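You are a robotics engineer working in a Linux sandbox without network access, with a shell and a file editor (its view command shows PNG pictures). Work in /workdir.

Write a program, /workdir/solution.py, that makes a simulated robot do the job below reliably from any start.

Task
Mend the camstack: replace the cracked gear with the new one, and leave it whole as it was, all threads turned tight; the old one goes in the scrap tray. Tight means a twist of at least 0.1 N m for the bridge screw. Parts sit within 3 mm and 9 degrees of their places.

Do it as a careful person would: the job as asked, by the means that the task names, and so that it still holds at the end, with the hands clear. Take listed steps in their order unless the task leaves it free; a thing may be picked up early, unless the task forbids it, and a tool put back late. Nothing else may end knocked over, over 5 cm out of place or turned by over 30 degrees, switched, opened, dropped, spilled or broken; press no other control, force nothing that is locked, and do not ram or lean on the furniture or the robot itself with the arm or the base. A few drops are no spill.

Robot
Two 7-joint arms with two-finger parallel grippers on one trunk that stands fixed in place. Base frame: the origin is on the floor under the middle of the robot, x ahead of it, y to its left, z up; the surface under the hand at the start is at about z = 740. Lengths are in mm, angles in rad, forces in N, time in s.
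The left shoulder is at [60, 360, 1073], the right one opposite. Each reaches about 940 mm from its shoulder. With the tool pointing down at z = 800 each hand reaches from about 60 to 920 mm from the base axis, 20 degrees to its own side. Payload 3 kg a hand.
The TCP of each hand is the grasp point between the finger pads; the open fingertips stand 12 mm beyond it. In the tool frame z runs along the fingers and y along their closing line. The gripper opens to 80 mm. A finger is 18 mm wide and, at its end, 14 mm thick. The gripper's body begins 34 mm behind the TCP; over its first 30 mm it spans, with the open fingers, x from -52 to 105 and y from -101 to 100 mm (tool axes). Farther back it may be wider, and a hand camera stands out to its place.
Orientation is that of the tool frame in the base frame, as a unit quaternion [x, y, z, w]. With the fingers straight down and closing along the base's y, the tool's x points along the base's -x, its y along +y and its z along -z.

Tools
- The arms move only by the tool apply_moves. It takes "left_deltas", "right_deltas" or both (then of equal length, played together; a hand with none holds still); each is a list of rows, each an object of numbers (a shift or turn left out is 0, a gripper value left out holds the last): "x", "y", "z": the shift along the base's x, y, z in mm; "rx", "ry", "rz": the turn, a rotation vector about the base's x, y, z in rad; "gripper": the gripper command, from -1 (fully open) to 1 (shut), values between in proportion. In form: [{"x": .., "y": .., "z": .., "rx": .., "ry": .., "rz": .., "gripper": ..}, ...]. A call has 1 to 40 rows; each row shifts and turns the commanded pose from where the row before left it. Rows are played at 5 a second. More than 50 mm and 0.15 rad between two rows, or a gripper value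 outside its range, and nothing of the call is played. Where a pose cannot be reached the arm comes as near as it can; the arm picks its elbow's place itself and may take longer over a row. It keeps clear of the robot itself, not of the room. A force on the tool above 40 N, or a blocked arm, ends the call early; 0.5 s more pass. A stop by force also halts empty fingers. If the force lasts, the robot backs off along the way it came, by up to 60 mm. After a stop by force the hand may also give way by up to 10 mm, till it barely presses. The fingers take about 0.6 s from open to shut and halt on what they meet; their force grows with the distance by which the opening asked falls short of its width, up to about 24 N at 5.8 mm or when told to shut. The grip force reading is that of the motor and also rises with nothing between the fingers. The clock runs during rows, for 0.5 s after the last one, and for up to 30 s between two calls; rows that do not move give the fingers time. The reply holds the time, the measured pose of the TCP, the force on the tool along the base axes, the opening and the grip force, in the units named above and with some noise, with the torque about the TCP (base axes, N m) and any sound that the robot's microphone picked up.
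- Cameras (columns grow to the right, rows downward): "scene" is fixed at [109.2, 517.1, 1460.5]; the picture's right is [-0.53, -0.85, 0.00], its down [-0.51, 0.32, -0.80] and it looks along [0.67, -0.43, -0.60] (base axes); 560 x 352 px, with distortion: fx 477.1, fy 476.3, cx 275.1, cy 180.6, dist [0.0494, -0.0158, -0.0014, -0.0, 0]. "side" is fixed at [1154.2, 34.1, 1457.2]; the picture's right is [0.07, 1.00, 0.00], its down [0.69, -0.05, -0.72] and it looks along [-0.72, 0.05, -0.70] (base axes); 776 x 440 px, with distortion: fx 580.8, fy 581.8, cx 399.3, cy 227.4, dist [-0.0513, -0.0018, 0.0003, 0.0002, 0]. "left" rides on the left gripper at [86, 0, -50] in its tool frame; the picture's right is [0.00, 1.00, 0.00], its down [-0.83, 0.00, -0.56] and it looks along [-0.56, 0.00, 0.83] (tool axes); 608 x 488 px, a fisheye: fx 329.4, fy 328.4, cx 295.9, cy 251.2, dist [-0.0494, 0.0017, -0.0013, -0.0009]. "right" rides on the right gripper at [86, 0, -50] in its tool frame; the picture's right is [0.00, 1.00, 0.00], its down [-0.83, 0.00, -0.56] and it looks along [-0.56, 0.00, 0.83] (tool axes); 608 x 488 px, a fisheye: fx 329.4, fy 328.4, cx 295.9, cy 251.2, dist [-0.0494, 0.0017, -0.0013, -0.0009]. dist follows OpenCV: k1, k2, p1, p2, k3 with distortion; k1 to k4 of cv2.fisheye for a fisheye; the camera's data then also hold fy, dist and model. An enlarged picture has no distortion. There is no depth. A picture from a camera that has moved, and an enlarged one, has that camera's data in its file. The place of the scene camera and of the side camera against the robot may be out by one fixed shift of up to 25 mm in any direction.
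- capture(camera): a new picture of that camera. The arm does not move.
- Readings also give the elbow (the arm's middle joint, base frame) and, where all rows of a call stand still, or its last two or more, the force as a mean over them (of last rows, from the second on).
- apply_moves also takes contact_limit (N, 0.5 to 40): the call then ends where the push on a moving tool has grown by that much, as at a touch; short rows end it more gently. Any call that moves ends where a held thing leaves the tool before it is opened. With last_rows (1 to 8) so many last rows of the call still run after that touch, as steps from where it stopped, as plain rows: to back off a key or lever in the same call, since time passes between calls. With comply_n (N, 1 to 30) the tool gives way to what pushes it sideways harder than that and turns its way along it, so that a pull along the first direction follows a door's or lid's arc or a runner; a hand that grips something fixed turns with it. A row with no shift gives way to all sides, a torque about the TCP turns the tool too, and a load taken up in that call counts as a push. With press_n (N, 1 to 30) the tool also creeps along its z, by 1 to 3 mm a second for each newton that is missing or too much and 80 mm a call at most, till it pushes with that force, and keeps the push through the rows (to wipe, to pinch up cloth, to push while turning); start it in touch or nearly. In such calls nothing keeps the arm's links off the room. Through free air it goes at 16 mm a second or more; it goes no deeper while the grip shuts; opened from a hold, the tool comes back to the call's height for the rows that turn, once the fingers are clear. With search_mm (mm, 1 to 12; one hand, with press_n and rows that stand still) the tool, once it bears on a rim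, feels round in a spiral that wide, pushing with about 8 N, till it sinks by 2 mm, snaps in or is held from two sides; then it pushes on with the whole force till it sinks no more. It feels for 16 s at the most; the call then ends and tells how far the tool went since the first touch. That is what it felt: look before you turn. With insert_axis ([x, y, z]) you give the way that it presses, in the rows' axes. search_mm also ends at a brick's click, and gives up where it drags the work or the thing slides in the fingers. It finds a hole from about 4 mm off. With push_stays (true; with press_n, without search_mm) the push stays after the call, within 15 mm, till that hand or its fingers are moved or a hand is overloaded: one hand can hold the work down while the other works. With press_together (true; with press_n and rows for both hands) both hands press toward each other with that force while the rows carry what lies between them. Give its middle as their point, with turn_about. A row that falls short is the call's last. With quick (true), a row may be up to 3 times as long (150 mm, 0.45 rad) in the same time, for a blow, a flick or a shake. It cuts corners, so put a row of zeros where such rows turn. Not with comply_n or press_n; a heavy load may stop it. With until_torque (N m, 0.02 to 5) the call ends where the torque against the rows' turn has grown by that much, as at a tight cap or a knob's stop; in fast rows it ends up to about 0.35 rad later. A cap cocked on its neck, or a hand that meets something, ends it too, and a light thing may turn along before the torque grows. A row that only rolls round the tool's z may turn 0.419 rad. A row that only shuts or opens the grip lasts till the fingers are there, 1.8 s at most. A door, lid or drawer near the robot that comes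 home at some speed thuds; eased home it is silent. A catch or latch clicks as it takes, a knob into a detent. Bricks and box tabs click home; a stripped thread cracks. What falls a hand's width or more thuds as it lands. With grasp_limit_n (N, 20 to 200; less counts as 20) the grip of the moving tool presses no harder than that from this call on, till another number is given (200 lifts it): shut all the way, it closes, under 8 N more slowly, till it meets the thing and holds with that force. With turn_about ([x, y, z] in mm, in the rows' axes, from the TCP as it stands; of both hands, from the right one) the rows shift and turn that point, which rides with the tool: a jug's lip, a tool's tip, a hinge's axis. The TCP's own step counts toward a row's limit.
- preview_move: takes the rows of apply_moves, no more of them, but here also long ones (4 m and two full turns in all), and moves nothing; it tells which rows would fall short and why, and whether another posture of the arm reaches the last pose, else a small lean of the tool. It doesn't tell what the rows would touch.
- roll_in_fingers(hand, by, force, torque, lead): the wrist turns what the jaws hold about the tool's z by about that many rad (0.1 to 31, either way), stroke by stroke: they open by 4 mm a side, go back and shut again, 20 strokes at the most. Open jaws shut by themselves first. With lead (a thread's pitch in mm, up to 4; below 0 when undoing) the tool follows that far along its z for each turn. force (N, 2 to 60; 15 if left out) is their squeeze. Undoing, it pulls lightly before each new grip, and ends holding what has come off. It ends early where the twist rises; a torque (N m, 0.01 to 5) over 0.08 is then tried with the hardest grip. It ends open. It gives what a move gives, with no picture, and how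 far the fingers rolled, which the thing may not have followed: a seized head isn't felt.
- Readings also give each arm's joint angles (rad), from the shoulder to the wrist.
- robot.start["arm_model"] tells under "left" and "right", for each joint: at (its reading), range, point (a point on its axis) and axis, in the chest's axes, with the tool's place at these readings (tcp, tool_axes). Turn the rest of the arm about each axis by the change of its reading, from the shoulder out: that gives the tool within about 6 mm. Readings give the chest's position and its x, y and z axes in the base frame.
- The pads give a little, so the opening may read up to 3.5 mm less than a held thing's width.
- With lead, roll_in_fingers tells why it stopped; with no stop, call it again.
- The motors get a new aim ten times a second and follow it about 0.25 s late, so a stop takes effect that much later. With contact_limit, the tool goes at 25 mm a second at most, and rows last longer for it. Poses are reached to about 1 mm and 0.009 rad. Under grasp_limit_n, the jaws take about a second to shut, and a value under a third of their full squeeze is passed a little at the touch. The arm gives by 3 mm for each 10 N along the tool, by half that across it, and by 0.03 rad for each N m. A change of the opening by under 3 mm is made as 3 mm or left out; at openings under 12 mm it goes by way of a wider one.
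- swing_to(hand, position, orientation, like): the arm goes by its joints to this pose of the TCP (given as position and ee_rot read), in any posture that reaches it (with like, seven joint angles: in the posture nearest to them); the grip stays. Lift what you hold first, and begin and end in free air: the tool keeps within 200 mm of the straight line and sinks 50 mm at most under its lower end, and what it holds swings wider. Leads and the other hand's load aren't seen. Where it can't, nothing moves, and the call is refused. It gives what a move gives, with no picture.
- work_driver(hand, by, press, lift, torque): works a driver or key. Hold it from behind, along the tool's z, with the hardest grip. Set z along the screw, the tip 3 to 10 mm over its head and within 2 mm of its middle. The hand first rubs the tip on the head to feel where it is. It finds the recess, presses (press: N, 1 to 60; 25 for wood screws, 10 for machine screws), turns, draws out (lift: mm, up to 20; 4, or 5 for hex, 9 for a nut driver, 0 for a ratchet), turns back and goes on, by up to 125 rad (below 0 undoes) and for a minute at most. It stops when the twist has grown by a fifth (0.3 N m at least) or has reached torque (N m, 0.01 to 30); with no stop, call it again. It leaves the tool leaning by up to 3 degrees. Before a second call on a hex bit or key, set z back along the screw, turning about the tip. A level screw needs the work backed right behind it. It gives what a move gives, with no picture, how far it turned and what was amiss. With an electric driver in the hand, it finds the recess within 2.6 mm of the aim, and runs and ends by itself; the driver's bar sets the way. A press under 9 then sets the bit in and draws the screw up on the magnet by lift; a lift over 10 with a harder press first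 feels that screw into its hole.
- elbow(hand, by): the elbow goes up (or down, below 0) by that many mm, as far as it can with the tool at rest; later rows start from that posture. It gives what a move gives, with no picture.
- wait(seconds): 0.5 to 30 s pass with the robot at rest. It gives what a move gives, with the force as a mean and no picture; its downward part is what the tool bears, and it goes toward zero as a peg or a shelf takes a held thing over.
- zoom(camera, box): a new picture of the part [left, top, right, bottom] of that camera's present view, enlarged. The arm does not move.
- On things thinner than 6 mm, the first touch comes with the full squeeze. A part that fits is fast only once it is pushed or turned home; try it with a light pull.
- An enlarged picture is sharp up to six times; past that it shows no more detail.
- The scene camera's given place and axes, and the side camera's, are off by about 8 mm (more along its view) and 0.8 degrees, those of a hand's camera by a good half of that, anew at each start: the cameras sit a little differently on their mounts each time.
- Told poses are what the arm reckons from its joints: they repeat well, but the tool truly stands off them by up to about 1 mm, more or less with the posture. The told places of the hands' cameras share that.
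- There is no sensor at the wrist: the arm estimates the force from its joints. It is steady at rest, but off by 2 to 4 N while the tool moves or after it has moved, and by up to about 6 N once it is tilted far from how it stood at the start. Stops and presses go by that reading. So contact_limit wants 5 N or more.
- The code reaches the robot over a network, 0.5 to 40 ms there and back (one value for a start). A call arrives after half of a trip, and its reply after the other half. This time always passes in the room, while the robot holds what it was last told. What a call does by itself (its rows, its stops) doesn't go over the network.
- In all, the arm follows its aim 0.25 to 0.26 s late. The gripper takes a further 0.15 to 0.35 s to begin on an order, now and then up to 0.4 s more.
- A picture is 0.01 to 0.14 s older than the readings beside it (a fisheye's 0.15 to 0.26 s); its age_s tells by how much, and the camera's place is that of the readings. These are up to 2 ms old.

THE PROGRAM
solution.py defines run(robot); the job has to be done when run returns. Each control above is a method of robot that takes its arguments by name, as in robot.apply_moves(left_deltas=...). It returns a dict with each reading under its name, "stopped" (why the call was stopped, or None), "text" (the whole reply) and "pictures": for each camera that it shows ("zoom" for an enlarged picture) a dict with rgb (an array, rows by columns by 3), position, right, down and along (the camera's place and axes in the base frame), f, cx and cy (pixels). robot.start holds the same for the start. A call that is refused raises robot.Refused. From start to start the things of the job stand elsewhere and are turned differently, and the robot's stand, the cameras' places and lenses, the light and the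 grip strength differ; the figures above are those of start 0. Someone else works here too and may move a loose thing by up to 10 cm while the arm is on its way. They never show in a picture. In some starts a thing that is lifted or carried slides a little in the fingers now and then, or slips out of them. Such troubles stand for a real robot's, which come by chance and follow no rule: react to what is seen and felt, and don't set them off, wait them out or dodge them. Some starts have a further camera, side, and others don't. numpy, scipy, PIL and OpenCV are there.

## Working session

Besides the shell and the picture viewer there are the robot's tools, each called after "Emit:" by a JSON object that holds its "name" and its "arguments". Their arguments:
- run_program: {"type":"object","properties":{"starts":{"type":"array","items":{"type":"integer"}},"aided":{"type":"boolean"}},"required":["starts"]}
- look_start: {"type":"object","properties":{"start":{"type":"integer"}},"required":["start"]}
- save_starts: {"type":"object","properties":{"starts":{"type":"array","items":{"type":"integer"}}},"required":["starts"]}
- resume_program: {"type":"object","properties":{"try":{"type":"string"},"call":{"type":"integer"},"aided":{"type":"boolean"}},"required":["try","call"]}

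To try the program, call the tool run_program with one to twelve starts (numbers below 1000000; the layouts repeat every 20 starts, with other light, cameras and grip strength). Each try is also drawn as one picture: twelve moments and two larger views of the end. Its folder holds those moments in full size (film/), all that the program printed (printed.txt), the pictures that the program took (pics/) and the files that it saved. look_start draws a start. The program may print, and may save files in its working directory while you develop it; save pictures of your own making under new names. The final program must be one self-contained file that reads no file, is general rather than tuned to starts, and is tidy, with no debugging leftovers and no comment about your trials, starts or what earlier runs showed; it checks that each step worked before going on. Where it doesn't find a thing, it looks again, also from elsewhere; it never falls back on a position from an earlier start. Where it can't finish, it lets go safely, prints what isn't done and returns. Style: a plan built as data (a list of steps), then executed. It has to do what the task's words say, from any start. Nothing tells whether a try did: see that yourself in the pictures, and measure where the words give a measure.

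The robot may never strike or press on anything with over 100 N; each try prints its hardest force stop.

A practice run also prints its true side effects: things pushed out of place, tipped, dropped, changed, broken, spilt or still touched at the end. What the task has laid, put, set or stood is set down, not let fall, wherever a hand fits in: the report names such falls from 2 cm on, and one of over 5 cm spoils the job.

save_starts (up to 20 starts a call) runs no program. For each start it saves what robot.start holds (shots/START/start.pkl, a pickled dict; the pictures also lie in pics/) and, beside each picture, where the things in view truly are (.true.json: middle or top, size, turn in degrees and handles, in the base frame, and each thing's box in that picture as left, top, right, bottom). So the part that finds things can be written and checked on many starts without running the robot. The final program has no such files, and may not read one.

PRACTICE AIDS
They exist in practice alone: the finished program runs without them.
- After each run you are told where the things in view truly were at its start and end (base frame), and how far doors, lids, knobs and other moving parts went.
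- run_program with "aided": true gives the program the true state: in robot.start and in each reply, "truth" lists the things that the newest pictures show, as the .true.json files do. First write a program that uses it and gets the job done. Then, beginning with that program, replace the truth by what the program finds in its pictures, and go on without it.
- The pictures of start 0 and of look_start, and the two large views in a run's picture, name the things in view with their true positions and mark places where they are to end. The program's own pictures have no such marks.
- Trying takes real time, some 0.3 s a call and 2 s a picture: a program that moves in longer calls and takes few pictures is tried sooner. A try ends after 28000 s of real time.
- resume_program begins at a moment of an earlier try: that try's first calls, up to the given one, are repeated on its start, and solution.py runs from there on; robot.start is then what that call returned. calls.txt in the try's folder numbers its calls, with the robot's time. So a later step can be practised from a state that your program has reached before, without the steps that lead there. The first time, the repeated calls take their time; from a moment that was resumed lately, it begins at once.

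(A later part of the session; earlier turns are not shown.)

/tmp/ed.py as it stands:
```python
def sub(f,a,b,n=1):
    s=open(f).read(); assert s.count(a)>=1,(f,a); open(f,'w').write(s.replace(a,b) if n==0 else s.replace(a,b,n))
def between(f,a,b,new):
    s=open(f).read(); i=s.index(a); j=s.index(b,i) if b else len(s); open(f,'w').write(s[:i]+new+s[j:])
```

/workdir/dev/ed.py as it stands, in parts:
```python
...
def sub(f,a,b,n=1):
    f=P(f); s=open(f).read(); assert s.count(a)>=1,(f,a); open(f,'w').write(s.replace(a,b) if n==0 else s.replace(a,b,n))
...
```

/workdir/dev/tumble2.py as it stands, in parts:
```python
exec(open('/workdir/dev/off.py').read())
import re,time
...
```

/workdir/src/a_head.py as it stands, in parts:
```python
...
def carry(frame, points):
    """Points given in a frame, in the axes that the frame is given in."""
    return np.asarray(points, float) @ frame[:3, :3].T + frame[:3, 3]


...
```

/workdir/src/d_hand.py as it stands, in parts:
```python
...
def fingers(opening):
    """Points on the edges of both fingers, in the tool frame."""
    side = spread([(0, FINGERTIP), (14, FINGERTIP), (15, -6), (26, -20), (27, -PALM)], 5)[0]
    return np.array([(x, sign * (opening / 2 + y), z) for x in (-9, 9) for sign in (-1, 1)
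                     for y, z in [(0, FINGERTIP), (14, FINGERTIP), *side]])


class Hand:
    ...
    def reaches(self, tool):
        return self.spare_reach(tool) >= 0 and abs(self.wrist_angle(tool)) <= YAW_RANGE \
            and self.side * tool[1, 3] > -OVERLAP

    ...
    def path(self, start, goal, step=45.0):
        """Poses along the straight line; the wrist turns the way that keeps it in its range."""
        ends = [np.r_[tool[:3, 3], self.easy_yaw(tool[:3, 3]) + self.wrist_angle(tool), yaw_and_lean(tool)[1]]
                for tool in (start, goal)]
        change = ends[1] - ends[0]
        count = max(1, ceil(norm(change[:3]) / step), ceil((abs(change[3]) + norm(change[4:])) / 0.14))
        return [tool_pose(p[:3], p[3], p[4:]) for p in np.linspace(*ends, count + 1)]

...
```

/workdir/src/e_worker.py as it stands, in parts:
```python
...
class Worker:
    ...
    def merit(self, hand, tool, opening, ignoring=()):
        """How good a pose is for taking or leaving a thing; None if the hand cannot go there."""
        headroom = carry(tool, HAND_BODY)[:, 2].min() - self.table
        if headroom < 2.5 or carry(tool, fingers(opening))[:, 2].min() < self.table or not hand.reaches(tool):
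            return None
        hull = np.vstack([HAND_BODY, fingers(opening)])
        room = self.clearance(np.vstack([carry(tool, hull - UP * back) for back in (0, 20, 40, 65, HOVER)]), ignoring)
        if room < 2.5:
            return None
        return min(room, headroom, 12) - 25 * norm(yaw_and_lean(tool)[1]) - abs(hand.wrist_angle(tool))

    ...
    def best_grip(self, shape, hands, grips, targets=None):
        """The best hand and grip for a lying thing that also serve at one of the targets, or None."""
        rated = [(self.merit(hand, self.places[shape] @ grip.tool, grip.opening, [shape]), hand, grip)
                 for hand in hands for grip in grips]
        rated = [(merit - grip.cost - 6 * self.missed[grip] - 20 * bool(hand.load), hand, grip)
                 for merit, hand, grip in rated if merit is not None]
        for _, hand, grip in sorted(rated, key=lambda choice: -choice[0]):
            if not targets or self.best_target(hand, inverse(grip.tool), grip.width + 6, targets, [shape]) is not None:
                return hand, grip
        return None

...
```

```bash
cd /workdir && cat src/f_job.py
```

```text
# ---------------------------------------------------------------- the job

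# The height of each part's underside on the camstack.
SEATS = {BRIDGE: BRIDGE_SEAT, OLD_GEAR: GEAR_SEAT, NEW_GEAR: GEAR_SEAT,
         **{cam: GEAR_SEAT + GEAR_HEIGHT + CAM_HEIGHT * level for level, cam in enumerate(reversed(CAMS))}}
TAKE_OFF_GRIPS = {**{shape: FITTING_GRIPS[shape][0] for shape in (BRIDGE, *CAMS)},
                  CAMS[-1]: grip_from_behind(CAMS[-1], 17), OLD_GEAR: grip_from_behind(OLD_GEAR, 12.5)}
# Each screw's hole in the bridge and in the block, and how deep its tip goes in before it is turned.
HOLES = {screw: {BRIDGE: np.array([0, side * SCREW_Y, BRIDGE_HEIGHT]), BLOCK: np.array([side * BLOCK_HOLE, 0, BLOCK_HEIGHT])}
         for screw, side in zip(SCREWS, (1, -1))}
HOLE_DEPTHS = {BRIDGE: BRIDGE_HEIGHT, BLOCK: 8.5}
FINGERTIPS = (0, 0, FINGERTIP)
HANDOVER = tool_pose((560, -20, 950), radians(-70), pi / 2 * heading(radians(110)))
FACING_HANDOVER = tool_pose((0, 0, 0), radians(20), pi / 2 * heading(radians(-70)))
FITTING_POSTURE = tool_pose((0, 0, 0), -pi / 2)


class Job(Worker):
    """The steps of the job. After a failure each can be run again."""

    def __init__(self, robot):
        super().__init__(robot)
        self.driver_home = None

    def seat(self, shape):
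        return shifted(self.places[FRAME], UP * SEATS[shape])

    def hole(self, screw):
        return carry(self.seat(BRIDGE), HOLES[screw][BRIDGE])

    def feel(self, point, probe):
        """Lower a point of the left tool onto the work near point; returns how much higher it touches, or None."""
        hand = self.left
        self.travel(hand, hand.aimed(point + UP * 14, probe), None if hand.load else 0)
        missed = hand.move(shifted(hand.tool, UP * -22), step=1.5, touch=6)
        height = carry(hand.tool, probe)[2] - point[2]
        self.go(hand, shifted(hand.tool, UP * 8))
        return None if missed else height

    def set_tip_over(self, work, place, spot):
        """Bring the tip of the left hand's load over a spot of the work, which lies at place.

        The tip's depth is felt beside the spot. Then it is measured against the work in one view.
        """
        hand, beside = self.left, carry(place, spot * (0.5, 0.5, 1))
        self.travel(hand, hand.aimed(beside + UP * 20, hand.tip))
        self.look_at_tip(hand)
        height = self.feel(beside, hand.tip)
        if height is not None:
            hand.held = shifted(hand.held, UP * height)
            self.look_at_tip(hand)
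            place = self.inspect(hand, work, [place], 4, 0.05, least=IN_HAND)
        if height is None or place is None:
            self.strayed.add(work)
            raise Failed(f"the {work.name} is not where it was")
        self.go(hand, hand.aimed(carry(place, spot) + UP * 10, hand.tip))
        return place

    def lower_to(self, z, slack, step):
        """Lower the left hand's load, feeling round for the opening if it bears too early; tells whether it went in."""
        hand = self.left
        hand.move(at_height(hand.tool, z), step=step, touch=6)
        self.check_loads()
        if hand.tool[2, 3] > z + slack:
            hand.play([{}] * 10, press_n=8, search_mm=3)
            hand.move(at_height(hand.tool, z), step=step, touch=6)
            self.check_loads()
        return hand.tool[2, 3] <= z + slack

    # ----- getting to know the workplace

    def measure_camstack(self):
        """Feel the camstack's height, then fit its pose and the left camera's to pictures from above."""
        hand, views = self.left, []
        guess = self.places[CAMSTACK]
        height = self.feel(carry(guess, (0, SCREW_Y / 2, BRIDGE_TOP)), FINGERTIPS)
        if height is None:
            self.strayed.add(CAMSTACK)
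            raise Failed("the camstack is not where it was seen")
        self.table = guess[2, 3] + height
        guess = at_height(guess, self.table)
        for height in (25, 70, 140):
            point = carry(guess, (0, 0, BRIDGE_TOP + height))
            self.go(hand, hand.aimed(point, turn=wrap(yaw_of(guess) - pi / 2 - hand.easy_yaw(point))), opening=80)
            views.append(hand.capture())
        place, mount = calibration(views, search(views[1], CAMSTACK, guess, 12, 0.06))
        if min(support(replace(view, mount=mount), CAMSTACK, place) for view in views) < IN_HAND:
            self.strayed.add(CAMSTACK)
            raise Failed("the pictures of the camstack do not agree")
        del self.places[CAMSTACK]
        self.places[FRAME], hand.mount = place, mount
        self.places.update({part: self.seat(part) for part in SEATS if part is not NEW_GEAR})

    def find_the_rest(self):
        for shape in self.survey([LEAFLET, BLOCK, NEW_GEAR, TRAY, DRIVER]):
            if shape is not LEAFLET:
                self.find(shape)

    def find(self, shape):
        """A screw that is missed is looked for in the block."""
        if shape not in SCREWS:
            return super().find(shape)
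        self.find(BLOCK)
        self.places[shape] = self.standing(shape, BLOCK)
        self.travel(self.left, self.places[shape] @ SCREW_GRIP.tool @ pose((0, 0, -HOVER)), self.left.wide_open)
        self.look_again(self.left, shape)
        self.strayed.discard(shape)

    def hunt(self, shape):
        """A part that is missed near the shaft is first looked for on it."""
        if self.holder(DRIVER):
            self.set_aside(self.holder(DRIVER))
        if shape in SEATS and norm((self.places[shape] - self.places[FRAME])[:2, 3]) < 70:
            for z in (SEATS[shape] + shape.middle[2], BRIDGE_TOP):
                if self.examine(shape, shifted(self.places[FRAME], UP * z)):
                    if self.is_seated(shape):
                        self.places[shape] = self.seat(shape)
                    return True
        return super().hunt(shape)

    def set_aside(self, hand):
        """A screw goes into the block, and the screwdriver by way of the right hand."""
        if hand.load in SCREWS:
            self.stand_in(hand.load, BLOCK)
        elif hand.grip is WORKING_GRIP:
            self.give_driver_back()
            super().set_aside(self.right)
        else:
            super().set_aside(hand)

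    # ----- the screwdriver

    def pick(self, hand, shape, grip):
        super().pick(hand, shape, grip)
        if shape is DRIVER and self.driver_home is None:
            self.driver_home = self.on_table(DRIVER, hand.tool @ hand.held)

    def hanging_driver(self):
        """The pose in which the screwdriver goes from hand to hand: tip down in the right one."""
        place = HANDOVER @ self.right.held
        return pose(place[:3, 3], np.cross(place[:3, 0], -UP)) @ pose(-place[:3, 3]) @ place

    def has_driver(self):
        return self.left.load is DRIVER and self.left.grip is WORKING_GRIP

    def take_driver(self):
        """The right hand holds the screwdriver up by its shaft, and the left takes it from behind."""
        left, right = self.hands
        if self.has_driver():
            return
        if left.load:
            self.set_aside(left)
        self.fetch(DRIVER, right, SHAFT_GRIPS)
        self.travel(right, HANDOVER)
        self.look_in_hand(right)
        self.go(right, self.hanging_driver() @ inverse(right.held))
        place = right.tool @ right.held
        point, across = carry(place, (PALM - DRIVER_END, 0, 0)), atan2(place[1, 1], place[0, 1]) - pi / 2
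        tool = left.aimed(point, turn=wrap(across - left.easy_yaw(point), pi))
        self.travel(left, shifted(tool, UP * 65), WORKING_GRIP.opening, alone=False)
        self.go(left, shifted(tool, UP * 55))
        left.move(shifted(tool, UP * -8), step=4, touch=6)
        self.check_loads()
        if abs(left.tool[2, 3] - point[2]) < 9:
            left.open_to(0)
        if abs(left.width - WORKING_GRIP.width) > 3:
            left.open_to(WORKING_GRIP.opening)
            self.go(left, shifted(tool, UP * 65))
            raise Failed("the left hand did not get hold of the screwdriver")
        left.load, left.held = DRIVER, inverse(left.tool) @ at_height(place, left.tool[2, 3] + PALM - DRIVER_END)
        left.grip, right.load = WORKING_GRIP, None
        right.open_to(30)
        self.go(right, right.tool @ pose((0, 0, -80)))

    def give_driver_back(self):
        """The right hand takes the screwdriver by its shaft again, in the way that suits its place on the table."""
        left, right = self.hands
        if not self.has_driver():
            return
        grip = best((self.merit(right, self.driver_home @ grip.tool, grip.opening) or -99, grip) for grip in SHAFT_GRIPS)
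        right.held = inverse(grip.tool)
        place = self.hanging_driver()
        self.travel(left, place @ inverse(left.held))
        self.look_at_tip(left)
        self.go(left, place @ inverse(left.held))
        self.hand_over(left, place, grip)

    def drive(self, screw, by, torque):
        """Turn a screw with the screwdriver; returns why that stopped."""
        hand = self.left
        self.take_driver()
        self.set_tip_over(BRIDGE, self.seat(BRIDGE), HOLES[screw][BRIDGE])
        if norm(hand.tip[:2]) > 10:
            self.give_driver_back()
            raise Failed("the screwdriver sits askew in the fingers")
        stopped = hand.call("work_driver", hand="left", by=by, press=10, lift=4, torque=torque)["stopped"]
        self.go(hand, shifted(hand.tool, UP * 30))
        hand.unwind()
        return stopped or ""

    def loosen(self, screw):
        stopped = self.drive(screw, -3, 1.0)
        if stopped:
            raise Failed(f"the {screw.name} was not loosened ({stopped})")

    def tighten(self, screw):
        stopped = self.drive(screw, 9, 0.3)
        if "twist" not in stopped:
            raise Failed(f"the {screw.name} is not tight yet ({stopped or 'it still turns'})")

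    def put_driver_home(self):
        """Lay the screwdriver where it was, or a little nearer if that is beyond the reach."""
        self.give_driver_back()
        home = self.driver_home
        nearer = self.right.bearing(home[:3, 3]) + pi
        self.deliver(DRIVER, [[home]] + [[shifted(home, (*distance * heading(nearer + turn), 0))
                                          for turn in (0, -0.6, 0.6, -1.2, 1.2)] for distance in (14, 28)])

    # ----- the screws between the fingers

    def screw_height(self, screw):
        """How far the screw stands above its seat, as the fingertips feel it."""
        height = self.feel(self.hole(screw) + UP * HEAD_HEIGHT, FINGERTIPS)
        if height is None or height < -HEAD_HEIGHT / 2:
            raise Failed(f"the {screw.name} is not in its hole")
        return height

    def roll_screw(self, screw, height, **how):
        """Take the head with the fingertips and roll it; if it comes out, the hand keeps it."""
        hand = self.left
        tool = hand.aimed(self.hole(screw) + UP * max(height - 1, 0.9), FINGERTIPS)
        self.go(hand, shifted(tool, UP * 8), opening=SCREW_GRIP.opening)
        hand.move(tool, step=2, touch=6)
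        if "come off" in (hand.call("roll_in_fingers", hand="left", **how)["stopped"] or ""):
            self.places.pop(screw, None)
            hand.load, hand.grip, hand.held = screw, SCREW_GRIP, inverse(SCREW_GRIP.tool)
        else:
            hand.open_to(SCREW_GRIP.opening)
        self.go(hand, shifted(hand.tool, UP * 25), step=6)
        hand.unwind()

    def unscrew(self, screw):
        """Turn a loosened screw out of its thread."""
        before = -PITCH
        for _ in range(5):
            height = self.screw_height(screw)
            if height < min(before + PITCH / 2, 3):
                self.loosen(screw)
                break
            self.roll_screw(screw, height, by=-31, force=25, lead=-PITCH)
            if self.left.load is screw:
                return
            before = height
        raise Failed(f"the {screw.name} has not come out")

    def standing(self, screw, work):
        """The pose of a screw that stands in its hole in the work."""
        tip = carry(self.places[work], HOLES[screw][work] - UP * HOLE_DEPTHS[work])
        return flat_pose(tip, self.left.easy_yaw(tip))

    def stands_in(self, screw, work):
        return screw in self.places and norm((self.places[screw] - self.standing(screw, work))[:3, 3]) < 5

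    def stand_in(self, screw, work):
        """Set the screw in the left hand into its hole in the work."""
        hand = self.left
        if work is BLOCK:
            self.travel(hand, hand.aimed(self.places[BLOCK][:3, 3] + UP * HOVER))
            self.look_again(hand, BLOCK)
        self.places[work] = self.set_tip_over(work, self.places[work], HOLES[screw][work])
        z = hand.tool[2, 3] - 10 - HOLE_DEPTHS[work]
        if not self.lower_to(z - 4, 6, step=1.5) or hand.tool[2, 3] < z - 1.5:
            self.go(hand, at_height(hand.tool, z + 30), step=6)
            raise Failed(f"the {screw.name} does not go into the {work.name}")
        self.let_go(hand)
        self.places[screw] = self.standing(screw, work)

    def take_out(self, screw):
        """Unscrew a screw and stand it in the block."""
        if screw not in self.places:
            if self.left.load is not screw:
                self.empty_hands()
                self.unscrew(screw)
            self.stand_in(screw, BLOCK)
        self.look_again(self.left, screw)

    def put_in(self, screw):
        """Take a screw from the block and stand it in the bridge."""
        self.put_on(BRIDGE)
        if not self.stands_in(screw, BRIDGE):
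            if self.left.load is not screw:
                self.pick(self.left, screw, SCREW_GRIP)
                self.go(self.left, shifted(self.left.tool, UP * 25), step=6)
            self.stand_in(screw, BRIDGE)
        self.screw_height(screw)

    def run_in(self, screw):
        """Turn a screw down till less than a turn is left."""
        for _ in range(5):
            height = self.screw_height(screw)
            if height < PITCH:
                return
            self.roll_screw(screw, height, by=min(31, 2 * pi * height / PITCH + 3), force=15, lead=PITCH, torque=0.05)
        raise Failed(f"the {screw.name} does not go in")

    # ----- the parts on the shaft

    def is_seated(self, shape):
        if not self.is_on_shaft(shape):
            return False
        off = inverse(self.seat(shape)) @ self.places[shape]
        twist = abs(wrap(yaw_of(off), shape.period)) * shape.corners.max()
        return norm(off[:3, 3]) < 4 and twist < 3.5 and off[2, 2] > cos(radians(7))

    def lies_free(self, shape):
        place = self.places[shape]
        return self.lies_flat(shape, place) and self.clearance(carry(place, shape.footprint), [shape]) > 15

    def take_off(self, shape):
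        """Lift a part off the shaft, and see to it that it lies flat and free on the table."""
        hand = self.left
        if self.is_on_shaft(shape):
            if self.is_seated(shape) and shape in TAKE_OFF_GRIPS:
                grip = TAKE_OFF_GRIPS[shape]
            else:
                grip = nearest_grip(self.places[shape], ANY_GRIPS[shape], FITTING_POSTURE)
            lift = self.table + BRIDGE_TOP + 12 - carry(self.places[shape], shape.corners)[:, 2].min()
            self.pick(hand, shape, grip)
            self.go(hand, shifted(hand.tool, UP * lift), step=6)
        if self.holder(shape) or not self.lies_free(shape):
            self.move_aside(shape)

    def turn_over(self, shape):
        """The right hand holds out a part that lay upside down, and the left takes it from the other side."""
        left, right = self.hands
        if left.load not in (None, shape):
            self.set_aside(left)
        self.fetch(shape, right, TURNING_GRIPS[shape])
        self.travel(right, HANDOVER)
        self.look_in_hand(right)
        place = right.tool @ right.held
        self.hand_over(right, place, nearest_grip(place, FITTING_GRIPS[shape], FACING_HANDOVER))

    def put_on(self, shape):
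        """Lower a part over the shaft as far as the palm allows, and let it slide onto its seat."""
        hand = self.left
        if self.is_seated(shape):
            return
        if self.is_on_shaft(shape):
            self.take_off(shape)
        if self.is_upside_down(shape):
            self.turn_over(shape)
        self.fetch(shape, hand, FITTING_GRIPS[shape])
        seats = [self.seat(shape) @ flat_pose((0, 0, 0), yaw) for yaw in np.arange(0, 6, shape.period)]
        seat = min(seats, key=lambda place: norm(turn_between(place @ inverse(hand.held), FITTING_POSTURE)))
        above = at_height(seat, self.table + BRIDGE_TOP + 9)
        self.travel(hand, above @ inverse(hand.held))
        self.look_in_hand(hand)
        self.go(hand, above @ inverse(hand.held))
        tool = seat @ inverse(hand.held)
        lowest = max(tool[2, 3] - 1, self.table + BRIDGE_TOP - PALM + 1.5)
        if not self.lower_to(lowest, 3, step=3):
            self.go(hand, above @ inverse(hand.held), step=10)
            self.set_aside(hand)
            raise Failed(f"the {shape.name} does not go onto the shaft")
        self.let_go(hand)
        self.places[shape] = seat
        self.look_again(hand, shape)
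        if not self.is_seated(shape):
            raise Failed(f"the {shape.name} is not on its seat")

    def scrap_old_gear(self):
        self.find(TRAY)
        if not self.is_scrapped():
            floor = shifted(self.places[TRAY], UP * TRAY_FLOOR)
            self.deliver(OLD_GEAR, [[floor @ flat_pose((0, 0, 0), yaw) @ side for yaw in np.radians(ALL_ROUND)
                                     for side in (OLD_GEAR.lying, OLD_GEAR.flip)]])
            self.find(TRAY)
        if not self.is_scrapped():
            raise Failed("the cracked gear does not lie in the tray")

    def is_scrapped(self):
        return OLD_GEAR in self.places and \
            all(abs(carry(inverse(self.places[TRAY]) @ self.places[OLD_GEAR], OLD_GEAR.middle)) < (32, 28, 17))

    # ----- the end

    def check_screws(self):
        for screw in SCREWS:
            if self.screw_height(screw) > 0.7:
                raise Failed(f"the {screw.name} stands above its seat")


PLAN = [
    ("calibrate the left camera", Job.calibrate, "left"),
    ("calibrate the right camera", Job.calibrate, "right"),
    ("find the camstack", Job.find, CAMSTACK),
    ("measure the camstack", Job.measure_camstack),
    ("find the other things", Job.find_the_rest),
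    *[(f"loosen the {screw.name}", Job.loosen, screw) for screw in SCREWS],
    *[(f"take out the {screw.name}", Job.take_out, screw) for screw in SCREWS],
    *[(f"take off the {part.name}", Job.take_off, part) for part in (BRIDGE, *CAMS, OLD_GEAR)],
    *[(f"put on the {part.name}", Job.put_on, part) for part in (NEW_GEAR, *reversed(CAMS), BRIDGE)],
    *[(f"{verb} the {screw.name}", action, screw) for screw in SCREWS
      for verb, action in (("put in", Job.put_in), ("run in", Job.run_in))],
    *[(f"tighten the {screw.name}", Job.tighten, screw) for screw in SCREWS],
    ("put the screwdriver back", Job.put_driver_home),
    ("put the cracked gear in the scrap tray", Job.scrap_old_gear),
    ("check that the screws are down", Job.check_screws),
    ("move the hands clear", Job.clear_hands),
]
WINDING_UP = [("lay down what the hands hold", Job.empty_hands), ("move the hands clear", Job.clear_hands)]
TRIES = 10


def attempt(robot, job, text, action, *arguments):
    """Run one step, again after each failure; tells whether it was done."""
    for _ in range(TRIES):
        try:
            job.find_strayed()
            action(job, *arguments)
            return True
        except (Failed, robot.Refused) as trouble:
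            print(f"{text}: {trouble}")
            if isinstance(trouble, Lost):
                break
    job.forget_strayed()
    return False


def run(robot):
    job = Job(robot)
    for number, step in enumerate(PLAN):
        if not attempt(robot, job, *step):
            for last_step in WINDING_UP:
                attempt(robot, job, *last_step)
            print("Not done: " + "; ".join(text for text, *_ in PLAN[number:-1]))
            return
    print("The camstack is mended.")
```

```bash
cd /workdir && cat dev/dbg.py dev/drop2.py dev/res.py dev/mk.sh && ls runs | tail -15 && for s in 3 6 7 10; do echo "--- $s"; grep -E '!! |== step' runs/032_start$s/log.txt | cut -c1-170 | uniq | head -40; done
```

```text
# ================================================================ DEV ONLY
import builtins,pickle,os,traceback
np.set_printoptions(precision=2,suppress=True,linewidth=220)
LOG=open('log.txt','w'); DBG=dict(n=0,T={},job=None,calls=0)
def log(*a): builtins.print(*a,file=LOG,flush=True)
TN={'left screw':'bridge screw','right screw':'bridge screw','held screw':'bridge screw','bit':'cross screwdriver','camstack':'bearing bridge','screwdriver':'cross screwdriver','bridge':'bearing bridge','blue cam':'blue wave cam','green cam':'green blind hem cam','yellow cam':'yellow scallop cam','red cam':'red zigzag cam'}
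def pp(F): return '(%.1f %.1f %.1f y%.1f)'%(*F[:3,3],np.degrees(yaw_of(F)))
def tp(F):
    y,l=yaw_and_lean(F); return '(%.1f %.1f %.1f y%.1f l%.1f)'%(*F[:3,3],np.degrees(y),np.degrees(norm(l)))
def tr(name):
    t=[t for t in DBG['T'] if t['name']==TN.get(name,name)]
    return ' '.join('T%s y%.0f t%s'%(x['centre'],x['yaw'],x['tilt']) for x in t)
_call=Hand.call
def call(s,control,**k):
    r=_call(s,control,**k); DBG['calls']+=1
    if 'truth' in r and control in('zoom','capture'): DBG['T']=r['truth']
    if control in('work_driver','roll_in_fingers','swing_to') or 'search_mm' in k:
        log('  #%d'%DBG['calls'],control,{a:b for a,b in k.items() if 'deltas' not in a},'t',r['time_s'],tp(s.tool),'w',s.width,'|',r['stopped'],'|',[l for l in r['text'].split('\n') if not l.startswith(('time_s','left_','right_','chest','left joints','right joints','stopped'))])
    return r
Hand.call=call
_move=Hand.move
def move(s,goal,**k):
    ok=_move(s,goal,**k); st=s.readings['stopped']; q=np.array(s.readings[s.name+'_joint angles']); R=np.array(s.robot.start['arm_model'][s.name]['range']) if 'arm_model' in s.robot.start else np.array([[-9,9]]*7); m=np.minimum(q-R[:,0],R[:,1]-q)
    if m[:6].min()<0.2: log('        joint',m.argmin()+1,'margin %.2f'%m.min(),q)
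    log('      #%d'%DBG['calls'],s.name[0],'mv',tp(goal),'err',(s.tool-goal)[:3,3].round(1),'%.1f'%np.degrees(norm(turn_between(goal,s.tool))),'w',s.width,'F',s.readings[s.name+'_ft_force'],'q',q.round(1),('touch' if 'changed by as much' in st else 'STOP '+st[:110]) if st else '' if ok else 'SHORT '+' | '.join(l for l in s.readings['text'].split('\n') if not l.startswith(('time_s','left_','right_','chest')))[:300])
    return ok
Hand.move=move
def wrapview(name):
    f=getattr(Hand,name)
    def g(s,*a):
        v=f(s,*a); DBG['n']+=1; DBG['v']=v
        p={k:x for k,x in v.picture.items() if k!='rgb'}; p['jpg']=cv2.imencode('.jpg',v.rgb,[1,96])[1]
        pickle.dump(dict(picture=p,mount=s.mount,tool=s.tool,width=s.width,truth=DBG['T'],hand=s.name),open('v%03d.pkl'%DBG['n'],'wb')); return v
    setattr(Hand,name,g)
wrapview('zoom'); wrapview('capture')
_support=support
def support(view,shape,place):
    q=_support(view,shape,place); DBG.setdefault('fits',[]).append((q,place)); return q
_inspect=Worker.inspect
def inspect(s,hand,shape,guesses,*a,**k):
    DBG['fits']=[]; p=_inspect(s,hand,shape,guesses,*a,**k); guess=guesses[0]
    i=max(range(len(DBG['fits'])),key=lambda i:(DBG['fits'][i][1] is p,DBG['fits'][i][0])); q,pl=DBG['fits'][i]; d=inverse(hand.tool)
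    log('    v%03d'%DBG['n'],hand.name[0],'inspect',shape.name,'%.2f'%q,'OK' if p is not None else 'NO',*(['g%d/%d(%.2f)'%(i,len(DBG['fits']),DBG['fits'][0][0])] if len(DBG['fits'])>1 else []),pp(pl),'moved',(pl-guess)[:3,3].round(1),np.degrees(turn_between(guess,pl)).round(1),tr(shape.name),*(['in tool',(d@pl)[:3,3].round(1)] if hand.load is shape or hand.load and hand.load.tip_shape is shape else []))
    pickle.dump(dict(shape=shape.name,guess=guess,place=pl,a=a,k=k),open('i%03d.pkl'%DBG['n'],'wb'))
    return p
Worker.inspect=inspect
_examine=Worker.examine
def examine(s,shape,centre):
    DBG['fits']=[]; n=DBG['n']; ok=_examine(s,shape,centre); F=DBG['fits']
    if not F: log('    examine',shape.name,pp(centre),'no view'); return ok
    q,pl=max((((a[0]+b[0])/2,a[1]) for a,b in zip(F[::2],F[1::2])),key=lambda p:p[0])
    log('    v%03d'%DBG['n'],'examine',shape.name,'from',pp(centre),'%.2f'%q,'OK' if ok else 'NO',carry(pl,shape.middle).round(1),'y%.0f t%.0f'%(np.degrees(yaw_of(pl)),np.degrees(acos(np.clip(pl[2,2],-1,1)))),'flat' if s.lies_flat(shape,pl) else '',tr(shape.name))
    for k in (1,2): pickle.dump(dict(shape=shape.name,guess=centre,place=pl,a=(),k={}),open('i%03d.pkl'%(n+k),'wb'))
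    return ok
Worker.examine=examine
def traced(cls,name):
    f=getattr(cls,name)
    def g(s,*a,**k):
        log('  >',name,*[getattr(x,'name','') for x in a]); return f(s,*a,**k)
    setattr(cls,name,g)
for c,n in ((Worker,'drag'),(Worker,'move_aside'),(Job,'set_aside'),(Job,'turn_over'),(Worker,'hand_over'),(Job,'hunt')): traced(c,n)
_calibration=calibration
def calibration(views,guess):
    p,m=_calibration(views,guess); e=inverse(views[0].mount)@m
    log('    calibration',pp(p),e[:3,3],np.degrees(turn_between(np.eye(4),e)),[round(_support(replace(v,mount=m),CAMSTACK,p),2) for v in views],[round(_support(replace(v,mount=m),PADS,v.tool),2) for v in views],tr('camstack')); return p,m
_feel=Job.feel
def feel(s,*a):
    h=_feel(s,*a); log('    feel',h and round(h,2)); return h
Job.feel=feel
_pick=Worker.pick
def pick(s,hand,shape,grip):
    log('   pick',hand.name,shape.name,tp(s.places[shape]@grip.tool)); _pick(s,hand,shape,grip); log('   picked w',hand.width)
Worker.pick=pick
SHAPES={x.name:x for x in (*CAMS,NEW_GEAR,OLD_GEAR,CAMSTACK,FRAME,BRIDGE,DRIVER,TRAY,BLOCK,LEAFLET,*SCREWS)}
def state(job):
    return dict(table=job.table,places={k.name:v for k,v in job.places.items()},strayed=[k.name for k in job.strayed],extra={k:v for k,v in vars(job).items() if k not in('left','right','hands','table','places','strayed','missed')},
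        hands=[dict(load=h.load and h.load.name,grip=h.grip and vars(h.grip),held=h.held,mount=h.mount,lens={k:v for k,v in h.lens.items() if k!='rgb'},size=h.lens['rgb'].shape) for h in job.hands])
_attempt=attempt
def attempt(robot,job,text,action,*a):
    n=[p[0] for p in PLAN].index(text) if text in [p[0] for p in PLAN] else -1
    log('== step',n,text,'t',job.left.readings['time_s'],'call',DBG['calls']); DBG['job']=job
    pickle.dump(state(job),open('state%02d.pkl'%n,'wb'))
    def act(job,*a):
        try: action(job,*a)
        except Exception as e:
            log('!! FAILED',text,':',e,'t',job.left.readings['time_s'])
            if not isinstance(e,Failed): log(traceback.format_exc())
            raise
    return _attempt(robot,job,text,act,*a)

# ---- DEV: let things fall at random while they are carried
DROP=dict(p=0.22,rng=None,n=0,most=6)
_play=Hand.play
def play(s,rows,**k):
    if DROP['rng'] is None: DROP['rng']=np.random.default_rng(int(s.lens['rgb'].sum())%1000003+DBG['calls'])
    rng=DROP['rng']; level=sum(hypot(r.get('x',0),r.get('y',0)) for r in rows)
    if s.load and s.load not in SCREWS and not k and level>60 and DROP['n']<DROP['most'] and rng.random()<DROP['p']*(0.4 if s.load is DRIVER else 1):
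        DROP['n']+=1; at=int(rng.integers(0,max(1,len(rows)-3))); rows=[dict(r) for r in rows[:at+4]]+[{},{},{}]
        rows[at]['gripper']=max(-1,1-(s.width+(12 if s.load is not DRIVER else 34))/40)
        log('!! DROP',s.name,s.load.name,'row',at,'from',tp(s.tool))
        r=_play(s,rows); _play(s,[{'gripper':1},{},{},{},{}]); s.readings['stopped']='practice drop'; return {**r,'stopped':'practice drop'}
    return _play(s,rows,**k)
Hand.play=play
# res.py RUN_DIR STEP [body.py] : prints dev code that restores the state before STEP and runs body(robot, job) or the rest of the plan
import sys,base64,zlib
d,n=sys.argv[1],int(sys.argv[2])
call=[l.split()[-1] for l in open(f'/workdir/runs/{d}/log.txt') if l.startswith(f'== step {n} ')][0]
print('resume',d,'call',call,file=sys.stderr)
print('import base64,zlib\nST=pickle.loads(zlib.decompress(base64.b64decode(%r)))'%base64.b64encode(zlib.compress(open(f'/workdir/runs/{d}/state{n:02d}.pkl','rb').read())))
print(f'''FIRST={n}; DBG['calls']={call}
def restore(robot):
    r=dict(robot.start)
    if 'left_position' not in r: r=robot.wait(seconds=0.5); DBG['calls']+=1
    class R:
        def __getattr__(s,k): return getattr(robot,k)
    rb=R(); rb.start={{**r,'pictures':{{n:{{**h['lens'],'rgb':np.zeros(h['size'],np.uint8)}} for n,h in zip(('left','right'),ST['hands'])}}}}
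    job=Job(rb); job.table=ST['table']; job.places.update({{SHAPES[k]:v for k,v in ST['places'].items()}}); job.strayed={{SHAPES[k] for k in ST['strayed']}}
    vars(job).update(ST['extra'])
    for hand,h in zip(job.hands,ST['hands']):
        hand.mount,hand.held=h['mount'],h['held']; hand.load=h['load'] and SHAPES[h['load']]
        if h['grip']:
            same=[g for gs in (*FITTING_GRIPS.values(),*TURNING_GRIPS.values(),*ANY_GRIPS.values(),[WORKING_GRIP,SCREW_GRIP]) for g in gs if np.allclose(g.tool,h['grip']['tool']) and abs(g.width-h['grip']['width'])<.01]
            hand.grip=same[0] if same else Grip(**h['grip'])
    return job
def body(robot,job):
    for step in PLAN[FIRST:]:
        if not attempt(robot,job,*step): break
def run(robot): body(robot,restore(robot))
''')
if len(sys.argv)>3: print(open(sys.argv[3]).read())
#!/bin/bash
# mk.sh [clean | extra.py ...] : build solution.py
cd /workdir
if [ "$1" = clean ]; then cat src/*.py > solution.py; else cat src/*.py dev/dbg.py "$@" > solution.py; fi
python3 -m pyflakes solution.py 2>/dev/null | head; python3 -c "
import os; os.chdir('/tmp'); exec(open('/workdir/solution.py').read())"
031_start4
031_start6
031_start9
032_start0
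032_start1
032_start10
032_start11
032_start2
032_start3
032_start4
032_start5
032_start6
032_start7
032_start8
032_start9
--- 3
== step 0 calibrate the left camera t 0.0 call 0
== step 1 calibrate the right camera t 0.0 call 1
== step 2 find the camstack t 0.0 call 2
== step 3 measure the camstack t 4.5 call 6
== step 4 find the other things t 16.6 call 16
== step 5 loosen the left screw t 35.5 call 27
== step 6 loosen the right screw t 121.8 call 56
== step 7 take out the left screw t 165.4 call 68
!! DROP left screwdriver row 0 from (679.1 0.4 1032.9 y-82.5 l0.1)
!! FAILED take out the left screw : the screwdriver has left the fingers t 171.0
== step 8 take out the right screw t 364.0 call 118
== step 9 take off the bridge t 526.3 call 154
== step 10 take off the blue cam t 546.6 call 170
== step 11 take off the green cam t 569.4 call 186
== step 12 take off the yellow cam t 592.1 call 202
!! DROP left yellow cam row 1 from (680.9 50.6 871.9 y-89.7 l0.4)
!! FAILED take off the yellow cam : the yellow cam has left the fingers t 612.3
== step 13 take off the red cam t 620.5 call 219
!! DROP left red cam row 5 from (672.2 49.8 874.4 y179.9 l40.3)
!! FAILED take off the red cam : the red cam has left the fingers t 656.4
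== step 14 take off the cracked gear t 707.7 call 252
!! FAILED take off the cracked gear : there is no room for the cracked gear t 722.3
== step -1 lay down what the hands hold t 722.3 call 260
!! FAILED lay down what the hands hold : there is no room for the cracked gear t 722.3
== step 30 move the hands clear t 722.3 call 260
--- 6
== step 0 calibrate the left camera t 0.0 call 0
== step 1 calibrate the right camera t 0.0 call 1
== step 2 find the camstack t 0.0 call 2
== step 3 measure the camstack t 4.2 call 6
== step 4 find the other things t 16.5 call 16
== step 5 loosen the left screw t 20.8 call 23
== step 6 loosen the right screw t 117.0 call 53
== step 7 take out the left screw t 169.6 call 65
== step 8 take out the right screw t 366.2 call 120
== step 9 take off the bridge t 530.2 call 158
== step 10 take off the blue cam t 551.8 call 174
== step 11 take off the green cam t 573.6 call 190
== step 12 take off the yellow cam t 597.3 call 206
== step 13 take off the red cam t 622.0 call 222
== step 14 take off the cracked gear t 656.9 call 240
!! FAILED take off the cracked gear : there is no room for the cracked gear t 678.3
== step -1 lay down what the hands hold t 678.3 call 249
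!! FAILED lay down what the hands hold : there is no room for the cracked gear t 678.3
== step 30 move the hands clear t 678.3 call 249
--- 7
== step 0 calibrate the left camera t 0.0 call 0
== step 1 calibrate the right camera t 0.0 call 1
== step 2 find the camstack t 0.0 call 2
== step 3 measure the camstack t 4.3 call 6
== step 4 find the other things t 16.5 call 16
== step 5 loosen the left screw t 20.8 call 23
!! DROP right screwdriver row 13 from (753.9 -226.3 936.9 y55.5 l4.1)
!! FAILED loosen the left screw : the screwdriver has left the fingers t 52.0
!! FAILED loosen the left screw : the screwdriver first had to be drawn clear t 80.3
== step 6 loosen the right screw t 174.8 call 81
== step 7 take out the left screw t 224.2 call 93
== step 8 take out the right screw t 424.5 call 148
== step 9 take off the bridge t 590.4 call 184
== step 10 take off the blue cam t 611.6 call 200
== step 11 take off the green cam t 633.8 call 216
== step 12 take off the yellow cam t 656.6 call 232
== step 13 take off the red cam t 679.9 call 248
== step 14 take off the cracked gear t 709.1 call 265
!! FAILED take off the cracked gear : there is no room for the cracked gear t 723.1
== step -1 lay down what the hands hold t 723.1 call 273
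!! FAILED lay down what the hands hold : there is no room for the cracked gear t 723.1
== step 30 move the hands clear t 723.1 call 273
--- 10
== step 0 calibrate the left camera t 0.0 call 0
== step 1 calibrate the right camera t 0.0 call 1
== step 2 find the camstack t 0.0 call 2
== step 3 measure the camstack t 4.0 call 6
== step 4 find the other things t 16.4 call 16
== step 5 loosen the left screw t 20.5 call 23
== step 6 loosen the right screw t 138.4 call 69
== step 7 take out the left screw t 184.6 call 81
== step 8 take out the right screw t 387.6 call 136
== step 9 take off the bridge t 554.1 call 173
!! DROP left bridge row 1 from (780.4 50.6 868.5 y-89.8 l0.4)
!! FAILED take off the bridge : the bridge has left the fingers t 571.5
== step 10 take off the blue cam t 656.5 call 208
!! DROP left blue cam row 1 from (780.0 48.8 870.7 y-89.7 l0.2)
!! FAILED take off the blue cam : the blue cam has left the fingers t 685.9
== step 11 take off the green cam t 693.7 call 224
== step 12 take off the yellow cam t 728.2 call 239
== step 13 take off the red cam t 751.5 call 255
== step 14 take off the cracked gear t 779.1 call 272
!! FAILED take off the cracked gear : there is no room for the cracked gear t 793.7
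== step -1 lay down what the hands hold t 793.7 call 280
!! FAILED lay down what the hands hold : there is no room for the cracked gear t 793.7
== step 30 move the hands clear t 793.7 call 280
```

```bash
cd /workdir && cat dev/ed.py && cat > /tmp/e1.py <<'E'
import sys; sys.path.insert(0,'/workdir/dev')
from ed import *
sub('e_worker','''        if headroom < 2.5 or carry(tool, fingers(opening))[:, 2].min() < self.table or not hand.reaches(tool):
''','''        if headroom < 2.5 or not hand.reaches(tool):
''')
sub('e_worker','''        rated = [(self.merit(hand, self.places[shape] @ grip.tool, grip.opening, [shape]), hand, grip)
                 for hand in hands for grip in grips]
''','''        place = self.places[shape]
        grips = [grip for grip in grips if carry(place @ grip.tool, fingers(grip.opening))[:, 2].min() > self.table]
        rated = [(self.merit(hand, place @ grip.tool, grip.opening, [shape]), hand, grip)
                 for hand in hands for grip in grips]
''')
E
python3 /tmp/e1.py; cat dev/off.py | head -40; grep -E "set_aside|picked|  pick |inspect (bridge|blue|green|yellow|red|screwdriver) " runs/032_start6/log.txt | cut -c1-200 | head -60
```

```text
def P(f): return f if '/' in f else f'/workdir/src/{f}.py'
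def sub(f,a,b,n=1):
    f=P(f); s=open(f).read(); assert s.count(a)>=1,(f,a); open(f,'w').write(s.replace(a,b) if n==0 else s.replace(a,b,n))
def between(f,a,b,new):
    f=P(f); s=open(f).read(); i=s.index(a); j=s.index(b,i) if b else len(s); open(f,'w').write(s[:i]+new+s[j:])
# offline helpers: load the program's sources and saved pictures
import glob,pickle,sys,os
for f in sorted(glob.glob('/workdir/src/*.py')): exec(compile(open(f).read(),f,'exec'),globals())
np.set_printoptions(precision=2,suppress=True,linewidth=200)
RUNS=sorted(glob.glob('/workdir/runs/021_*'))
def load(f,err=np.eye(4)):
    p,r=pickle.load(open(f if f.endswith('.pkl') else f+'.pkl','rb')); v=View(p,err); v.readings=r; return v
def truth(d): return pickle.load(open(d+'/truth.pkl','rb'))
def ortho(v,c,half,cell):
    g=np.arange(-half,half+1e-6,cell); P=np.stack(np.broadcast_arrays(c[0]+g[None,:],c[1]-g[:,None],c[2]),-1)
    return cv2.remap(v.rgb,v.project(P).astype(np.float32),None,cv2.INTER_LINEAR)
def sheet(ims,cols,out='/workdir/v/a.png'):
    h=max(i.shape[0] for i in ims); w=max(i.shape[1] for i in ims); W=np.zeros((h*((len(ims)+cols-1)//cols),w*cols,3),np.uint8)
    for k,im in enumerate(ims): W[k//cols*h:k//cols*h+im.shape[0],k%cols*w:k%cols*w+im.shape[1]]=im
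    cv2.imwrite(out,W[:,:,::-1])
def overlay(v,shape,place,size=None,col=(255,255,0),im=None):
    im=(255*(v.rgb/255.)**0.75).astype(np.uint8) if im is None else im; _,px,_=outline(v,shape,place)
    for p in px: cv2.circle(im,(int(p[0]*16),int(p[1]*16)),16,col,-1,cv2.LINE_AA,4)
    return cv2.resize(im,(size,size*im.shape[0]//im.shape[1]),interpolation=cv2.INTER_AREA) if size else im
def mat_of(v): return np.median(sample(logarithm(v.rgb),v.project(grid(np.arange(500,800,6),np.arange(-300,300,6),740))).reshape(-1,3),0)
NAMES={'camstack':'bearing bridge','screwdriver':'cross screwdriver'}
def true_pose(T,shape):
    t=T[NAMES.get(shape.name,shape.name)]; y=radians(t['yaw']+(90 if shape.name in('camstack','leaflet') else 0))
    F=flat_pose([*t['centre'][:2],740],y)@shape.lying
    return F@pose((-96.5,0,0)) if shape.name=='leaflet' else F
def err(F,G,shape): return np.r_[(F-G)[:3,3],np.degrees(wrap(yaw_of(F)-yaw_of(G),shape.period))]
CAM=(5,5,5,.012,.012,.012)
def calib(views,shape,guess):
    # each view on its own first, then the camera's shift from these, then everything
    P=[refine([v],shape,search(v,shape,guess,22,0.08))[0] for v in views]
    A=np.vstack([np.c_[np.eye(2),-v.camera[:2,:3]] for v in views]); b=np.concatenate([p[:2,3]-guess[:2,3] for p in P])
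    x=np.linalg.lstsq(np.vstack([A,np.c_[np.zeros((3,2)),0.1*np.eye(3)]]),np.r_[b,0,0,0],rcond=None)[0]
    g=flat_pose(guess[:3,3]+[x[0],x[1],0],np.mean([yaw_of(p) for p in P])); e=pose(x[2:])
    for reach in (10,3):
        g,ch=refine([v.moved(e) for v in views],shape,g,FLAT,CAM,reach); e=e@ch
    return g,e
SHAPES={x.name:x for x in (*CAMS,NEW_GEAR,OLD_GEAR,CAMSTACK,BRIDGE,DRIVER,BIT,PADS,HELD_SCREW,*SCREWS,TRAY,BLOCK,LEAFLET)}
def vload(d,n):
    r=pickle.load(open(f'{d}/v{n:03d}.pkl','rb')); p=r['picture']; p['rgb']=cv2.imdecode(p['jpg'],1); v=View(p,r['tool'],r.get('width',80),r['mount'] if 'mount' in r else inverse(r['tool'])@told_pose(p)@r['error']); v.truth=r['truth']; v.hand=r['hand']
    f=f'{d}/i{n:03d}.pkl'; v.fit=pickle.load(open(f,'rb')) if os.path.exists(f) else None
    v015 l inspect screwdriver 0.91 OK (771.3 -297.3 753.5 y89.2) moved [ 1.3 -2.3  0. ] [-0.  -0.  -0.2] T[774.0, -298.0, 755.0] y90 t0
   pick right screwdriver (771.6 -277.2 754.1 y89.2 l4.0)
    v017 r inspect screwdriver 0.78 OK (773.6 -301.4 753.5 y89.1) moved [ 2.3 -4.1  0. ] [-0.  -0.  -0.1] T[774.0, -298.0, 755.0] y90 t0
   picked w 5.1
    v019 r inspect screwdriver 0.73 OK (559.0 -15.9 969.2 y-131.5) moved [ 0.3  0.4 -0.4] [-0.6  0.5  0. ] T[560.0, -18.0, 967.0] y-61 t86 in tool [19.4  0.4  2.8]
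    v022 l inspect bridge 0.75 OK (680.8 -0.9 823.0 y0.1) moved [ 0.9 -0.5  0. ] [0.  0.  0.1] T[680.0, 0.0, 827.0] y-90 t0
    v025 l inspect bridge 0.87 OK (680.7 -0.6 823.0 y0.3) moved [ 0.7 -0.2  0. ] [0.  0.  0.2] T[680.0, 0.0, 827.0] y-90 t0
  > set_aside left
    v028 r inspect screwdriver 0.72 OK g0/3(0.72) (638.7 -320.1 793.9 y-2.4) moved [-1.8  0.5  0.3] [-0.  -0.1 -0.5] T[642.0, -320.0, 796.0] y-2 t4 in tool [21.8  0.4  1.8]
    v030 r inspect screwdriver 0.79 OK (639.4 -319.0 753.5 y-2.3) moved [-0.6  1.   0. ] [-0.   0.  -0.6] T[643.0, -319.0, 755.0] y-2 t0
   pick left bridge (679.9 -0.4 837.2 y-90.0 l0.0)
    v041 l inspect bridge 0.88 OK (680.3 -0.5 823.0 y0.2) moved [ 0.4 -0.1  0. ] [0.  0.  0.1] T[680.0, 0.0, 827.0] y-90 t0
   picked w 21.4
  > set_aside left
    v042 l inspect bridge 0.94 OK (519.6 120.6 780.3 y0.3) moved [-0.4 -0.  -0. ] [-0.2  0.   0.1] T[519.0, 121.0, 784.0] y-90 t0 in tool [ 0.2  0.1 14.6]
    v043 l inspect bridge 0.85 OK (520.5 119.2 740.0 y-0.0) moved [ 0.5 -0.8  0. ] [ 0.   0.  -0.2] T[520.0, 120.0, 744.0] y-90 t0
   pick left blue cam (679.9 -0.4 827.5 y-90.0 l0.0)
    v044 l inspect blue cam 0.94 OK (681.1 -0.7 811.0 y-0.0) moved [ 1.1 -0.3  0. ] [ 0.   0.  -0.1] T[680.0, 0.0, 816.0] y-90 t0
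   picked w 48.0
  > set_aside left
    v045 l inspect blue cam 0.81 OK (599.2 139.4 780.0 y23.8) moved [-0.5 -0.3  0. ] [ 0.3 -0.5  0.5] T[599.0, 140.0, 786.0] y-66 t1 in tool [-0.2  0.4 16.6]
    v046 l inspect blue cam 0.94 OK (601.2 139.0 740.0 y22.3) moved [ 1.2 -1.   0. ] [ 0.   0.  -0.5] T[600.0, 140.0, 746.0] y-68 t0
   pick left green cam (679.9 -0.4 816.5 y-90.0 l0.0)
    v047 l inspect green cam 0.91 OK (679.9 -0.9 800.0 y0.1) moved [ 0.  -0.5  0. ] [0. 0. 0.] T[680.0, 0.0, 806.0] y-90 t0
   picked w 48.8
  > set_aside left
    v048 l inspect green cam 0.84 OK (579.8 240.4 779.9 y0.2) moved [-0.   0.5  0.2] [-0.1 -0.2  0.1] T[580.0, 241.0, 785.0] y-90 t0 in tool [ 0.   0.1 16.3]
    v049 l inspect green cam 0.90 OK (579.5 239.3 740.0 y0.1) moved [-0.5 -0.7  0. ] [0. 0. 0.] T[579.0, 240.0, 746.0] y-90 t0
   pick left yellow cam (679.9 -0.4 805.5 y-90.0 l0.0)
    v050 l inspect yellow cam 0.89 OK (680.5 -0.5 789.0 y0.1) moved [ 0.6 -0.1  0. ] [0.  0.  0.1] T[680.0, 0.0, 795.0] y-90 t0
   picked w 48.8
  > set_aside left
    v051 l inspect yellow cam 0.87 OK (459.4 0.1 780.2 y0.2) moved [-0.2 -0.2  0.1] [-0. -0.  0.] T[459.0, 1.0, 786.0] y-90 t0 in tool [-0.1  0.2 16.5]
    v052 l inspect yellow cam 0.96 OK (460.3 -0.3 740.0 y0.2) moved [ 0.3 -0.3  0. ] [0. 0. 0.] T[460.0, 0.0, 746.0] y-90 t0
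   pick left red cam (672.9 -0.4 795.0 y-180.0 l40.0)
    v053 l inspect red cam 0.87 OK (679.5 -0.3 778.0 y0.1) moved [-0.4  0.1  0. ] [0. 0. 0.] T[680.0, 0.0, 784.0] y-90 t0
   picked w 48.4
  > set_aside left
    v054 l inspect red cam 0.88 OK (480.1 239.1 779.7 y-91.7) moved [-0.1 -0.4 -0. ] [-0.   0.2 -0.1] T[480.0, 239.0, 786.0] y178 t0 in tool [-5.6  0.  18.1]
    v055 l inspect red cam 0.89 OK (479.9 239.9 740.0 y-91.4) moved [-0.1 -0.1  0. ] [0.  0.  0.2] T[480.0, 240.0, 746.0] y179 t0
   pick left cracked gear (672.9 -0.4 776.5 y-180.0 l40.0)
   picked w 50.8
  > set_aside left
  > set_aside left
  > set_aside left
  > set_aside left
  > set_aside left
  > set_aside left
  > set_aside left
  > set_aside left
  > set_aside left
  > set_aside left
  > set_aside left
  > set_aside left
  > set_aside left
  > set_aside left
  > set_aside left
  > set_aside left
  > set_aside left
  > set_aside left
```

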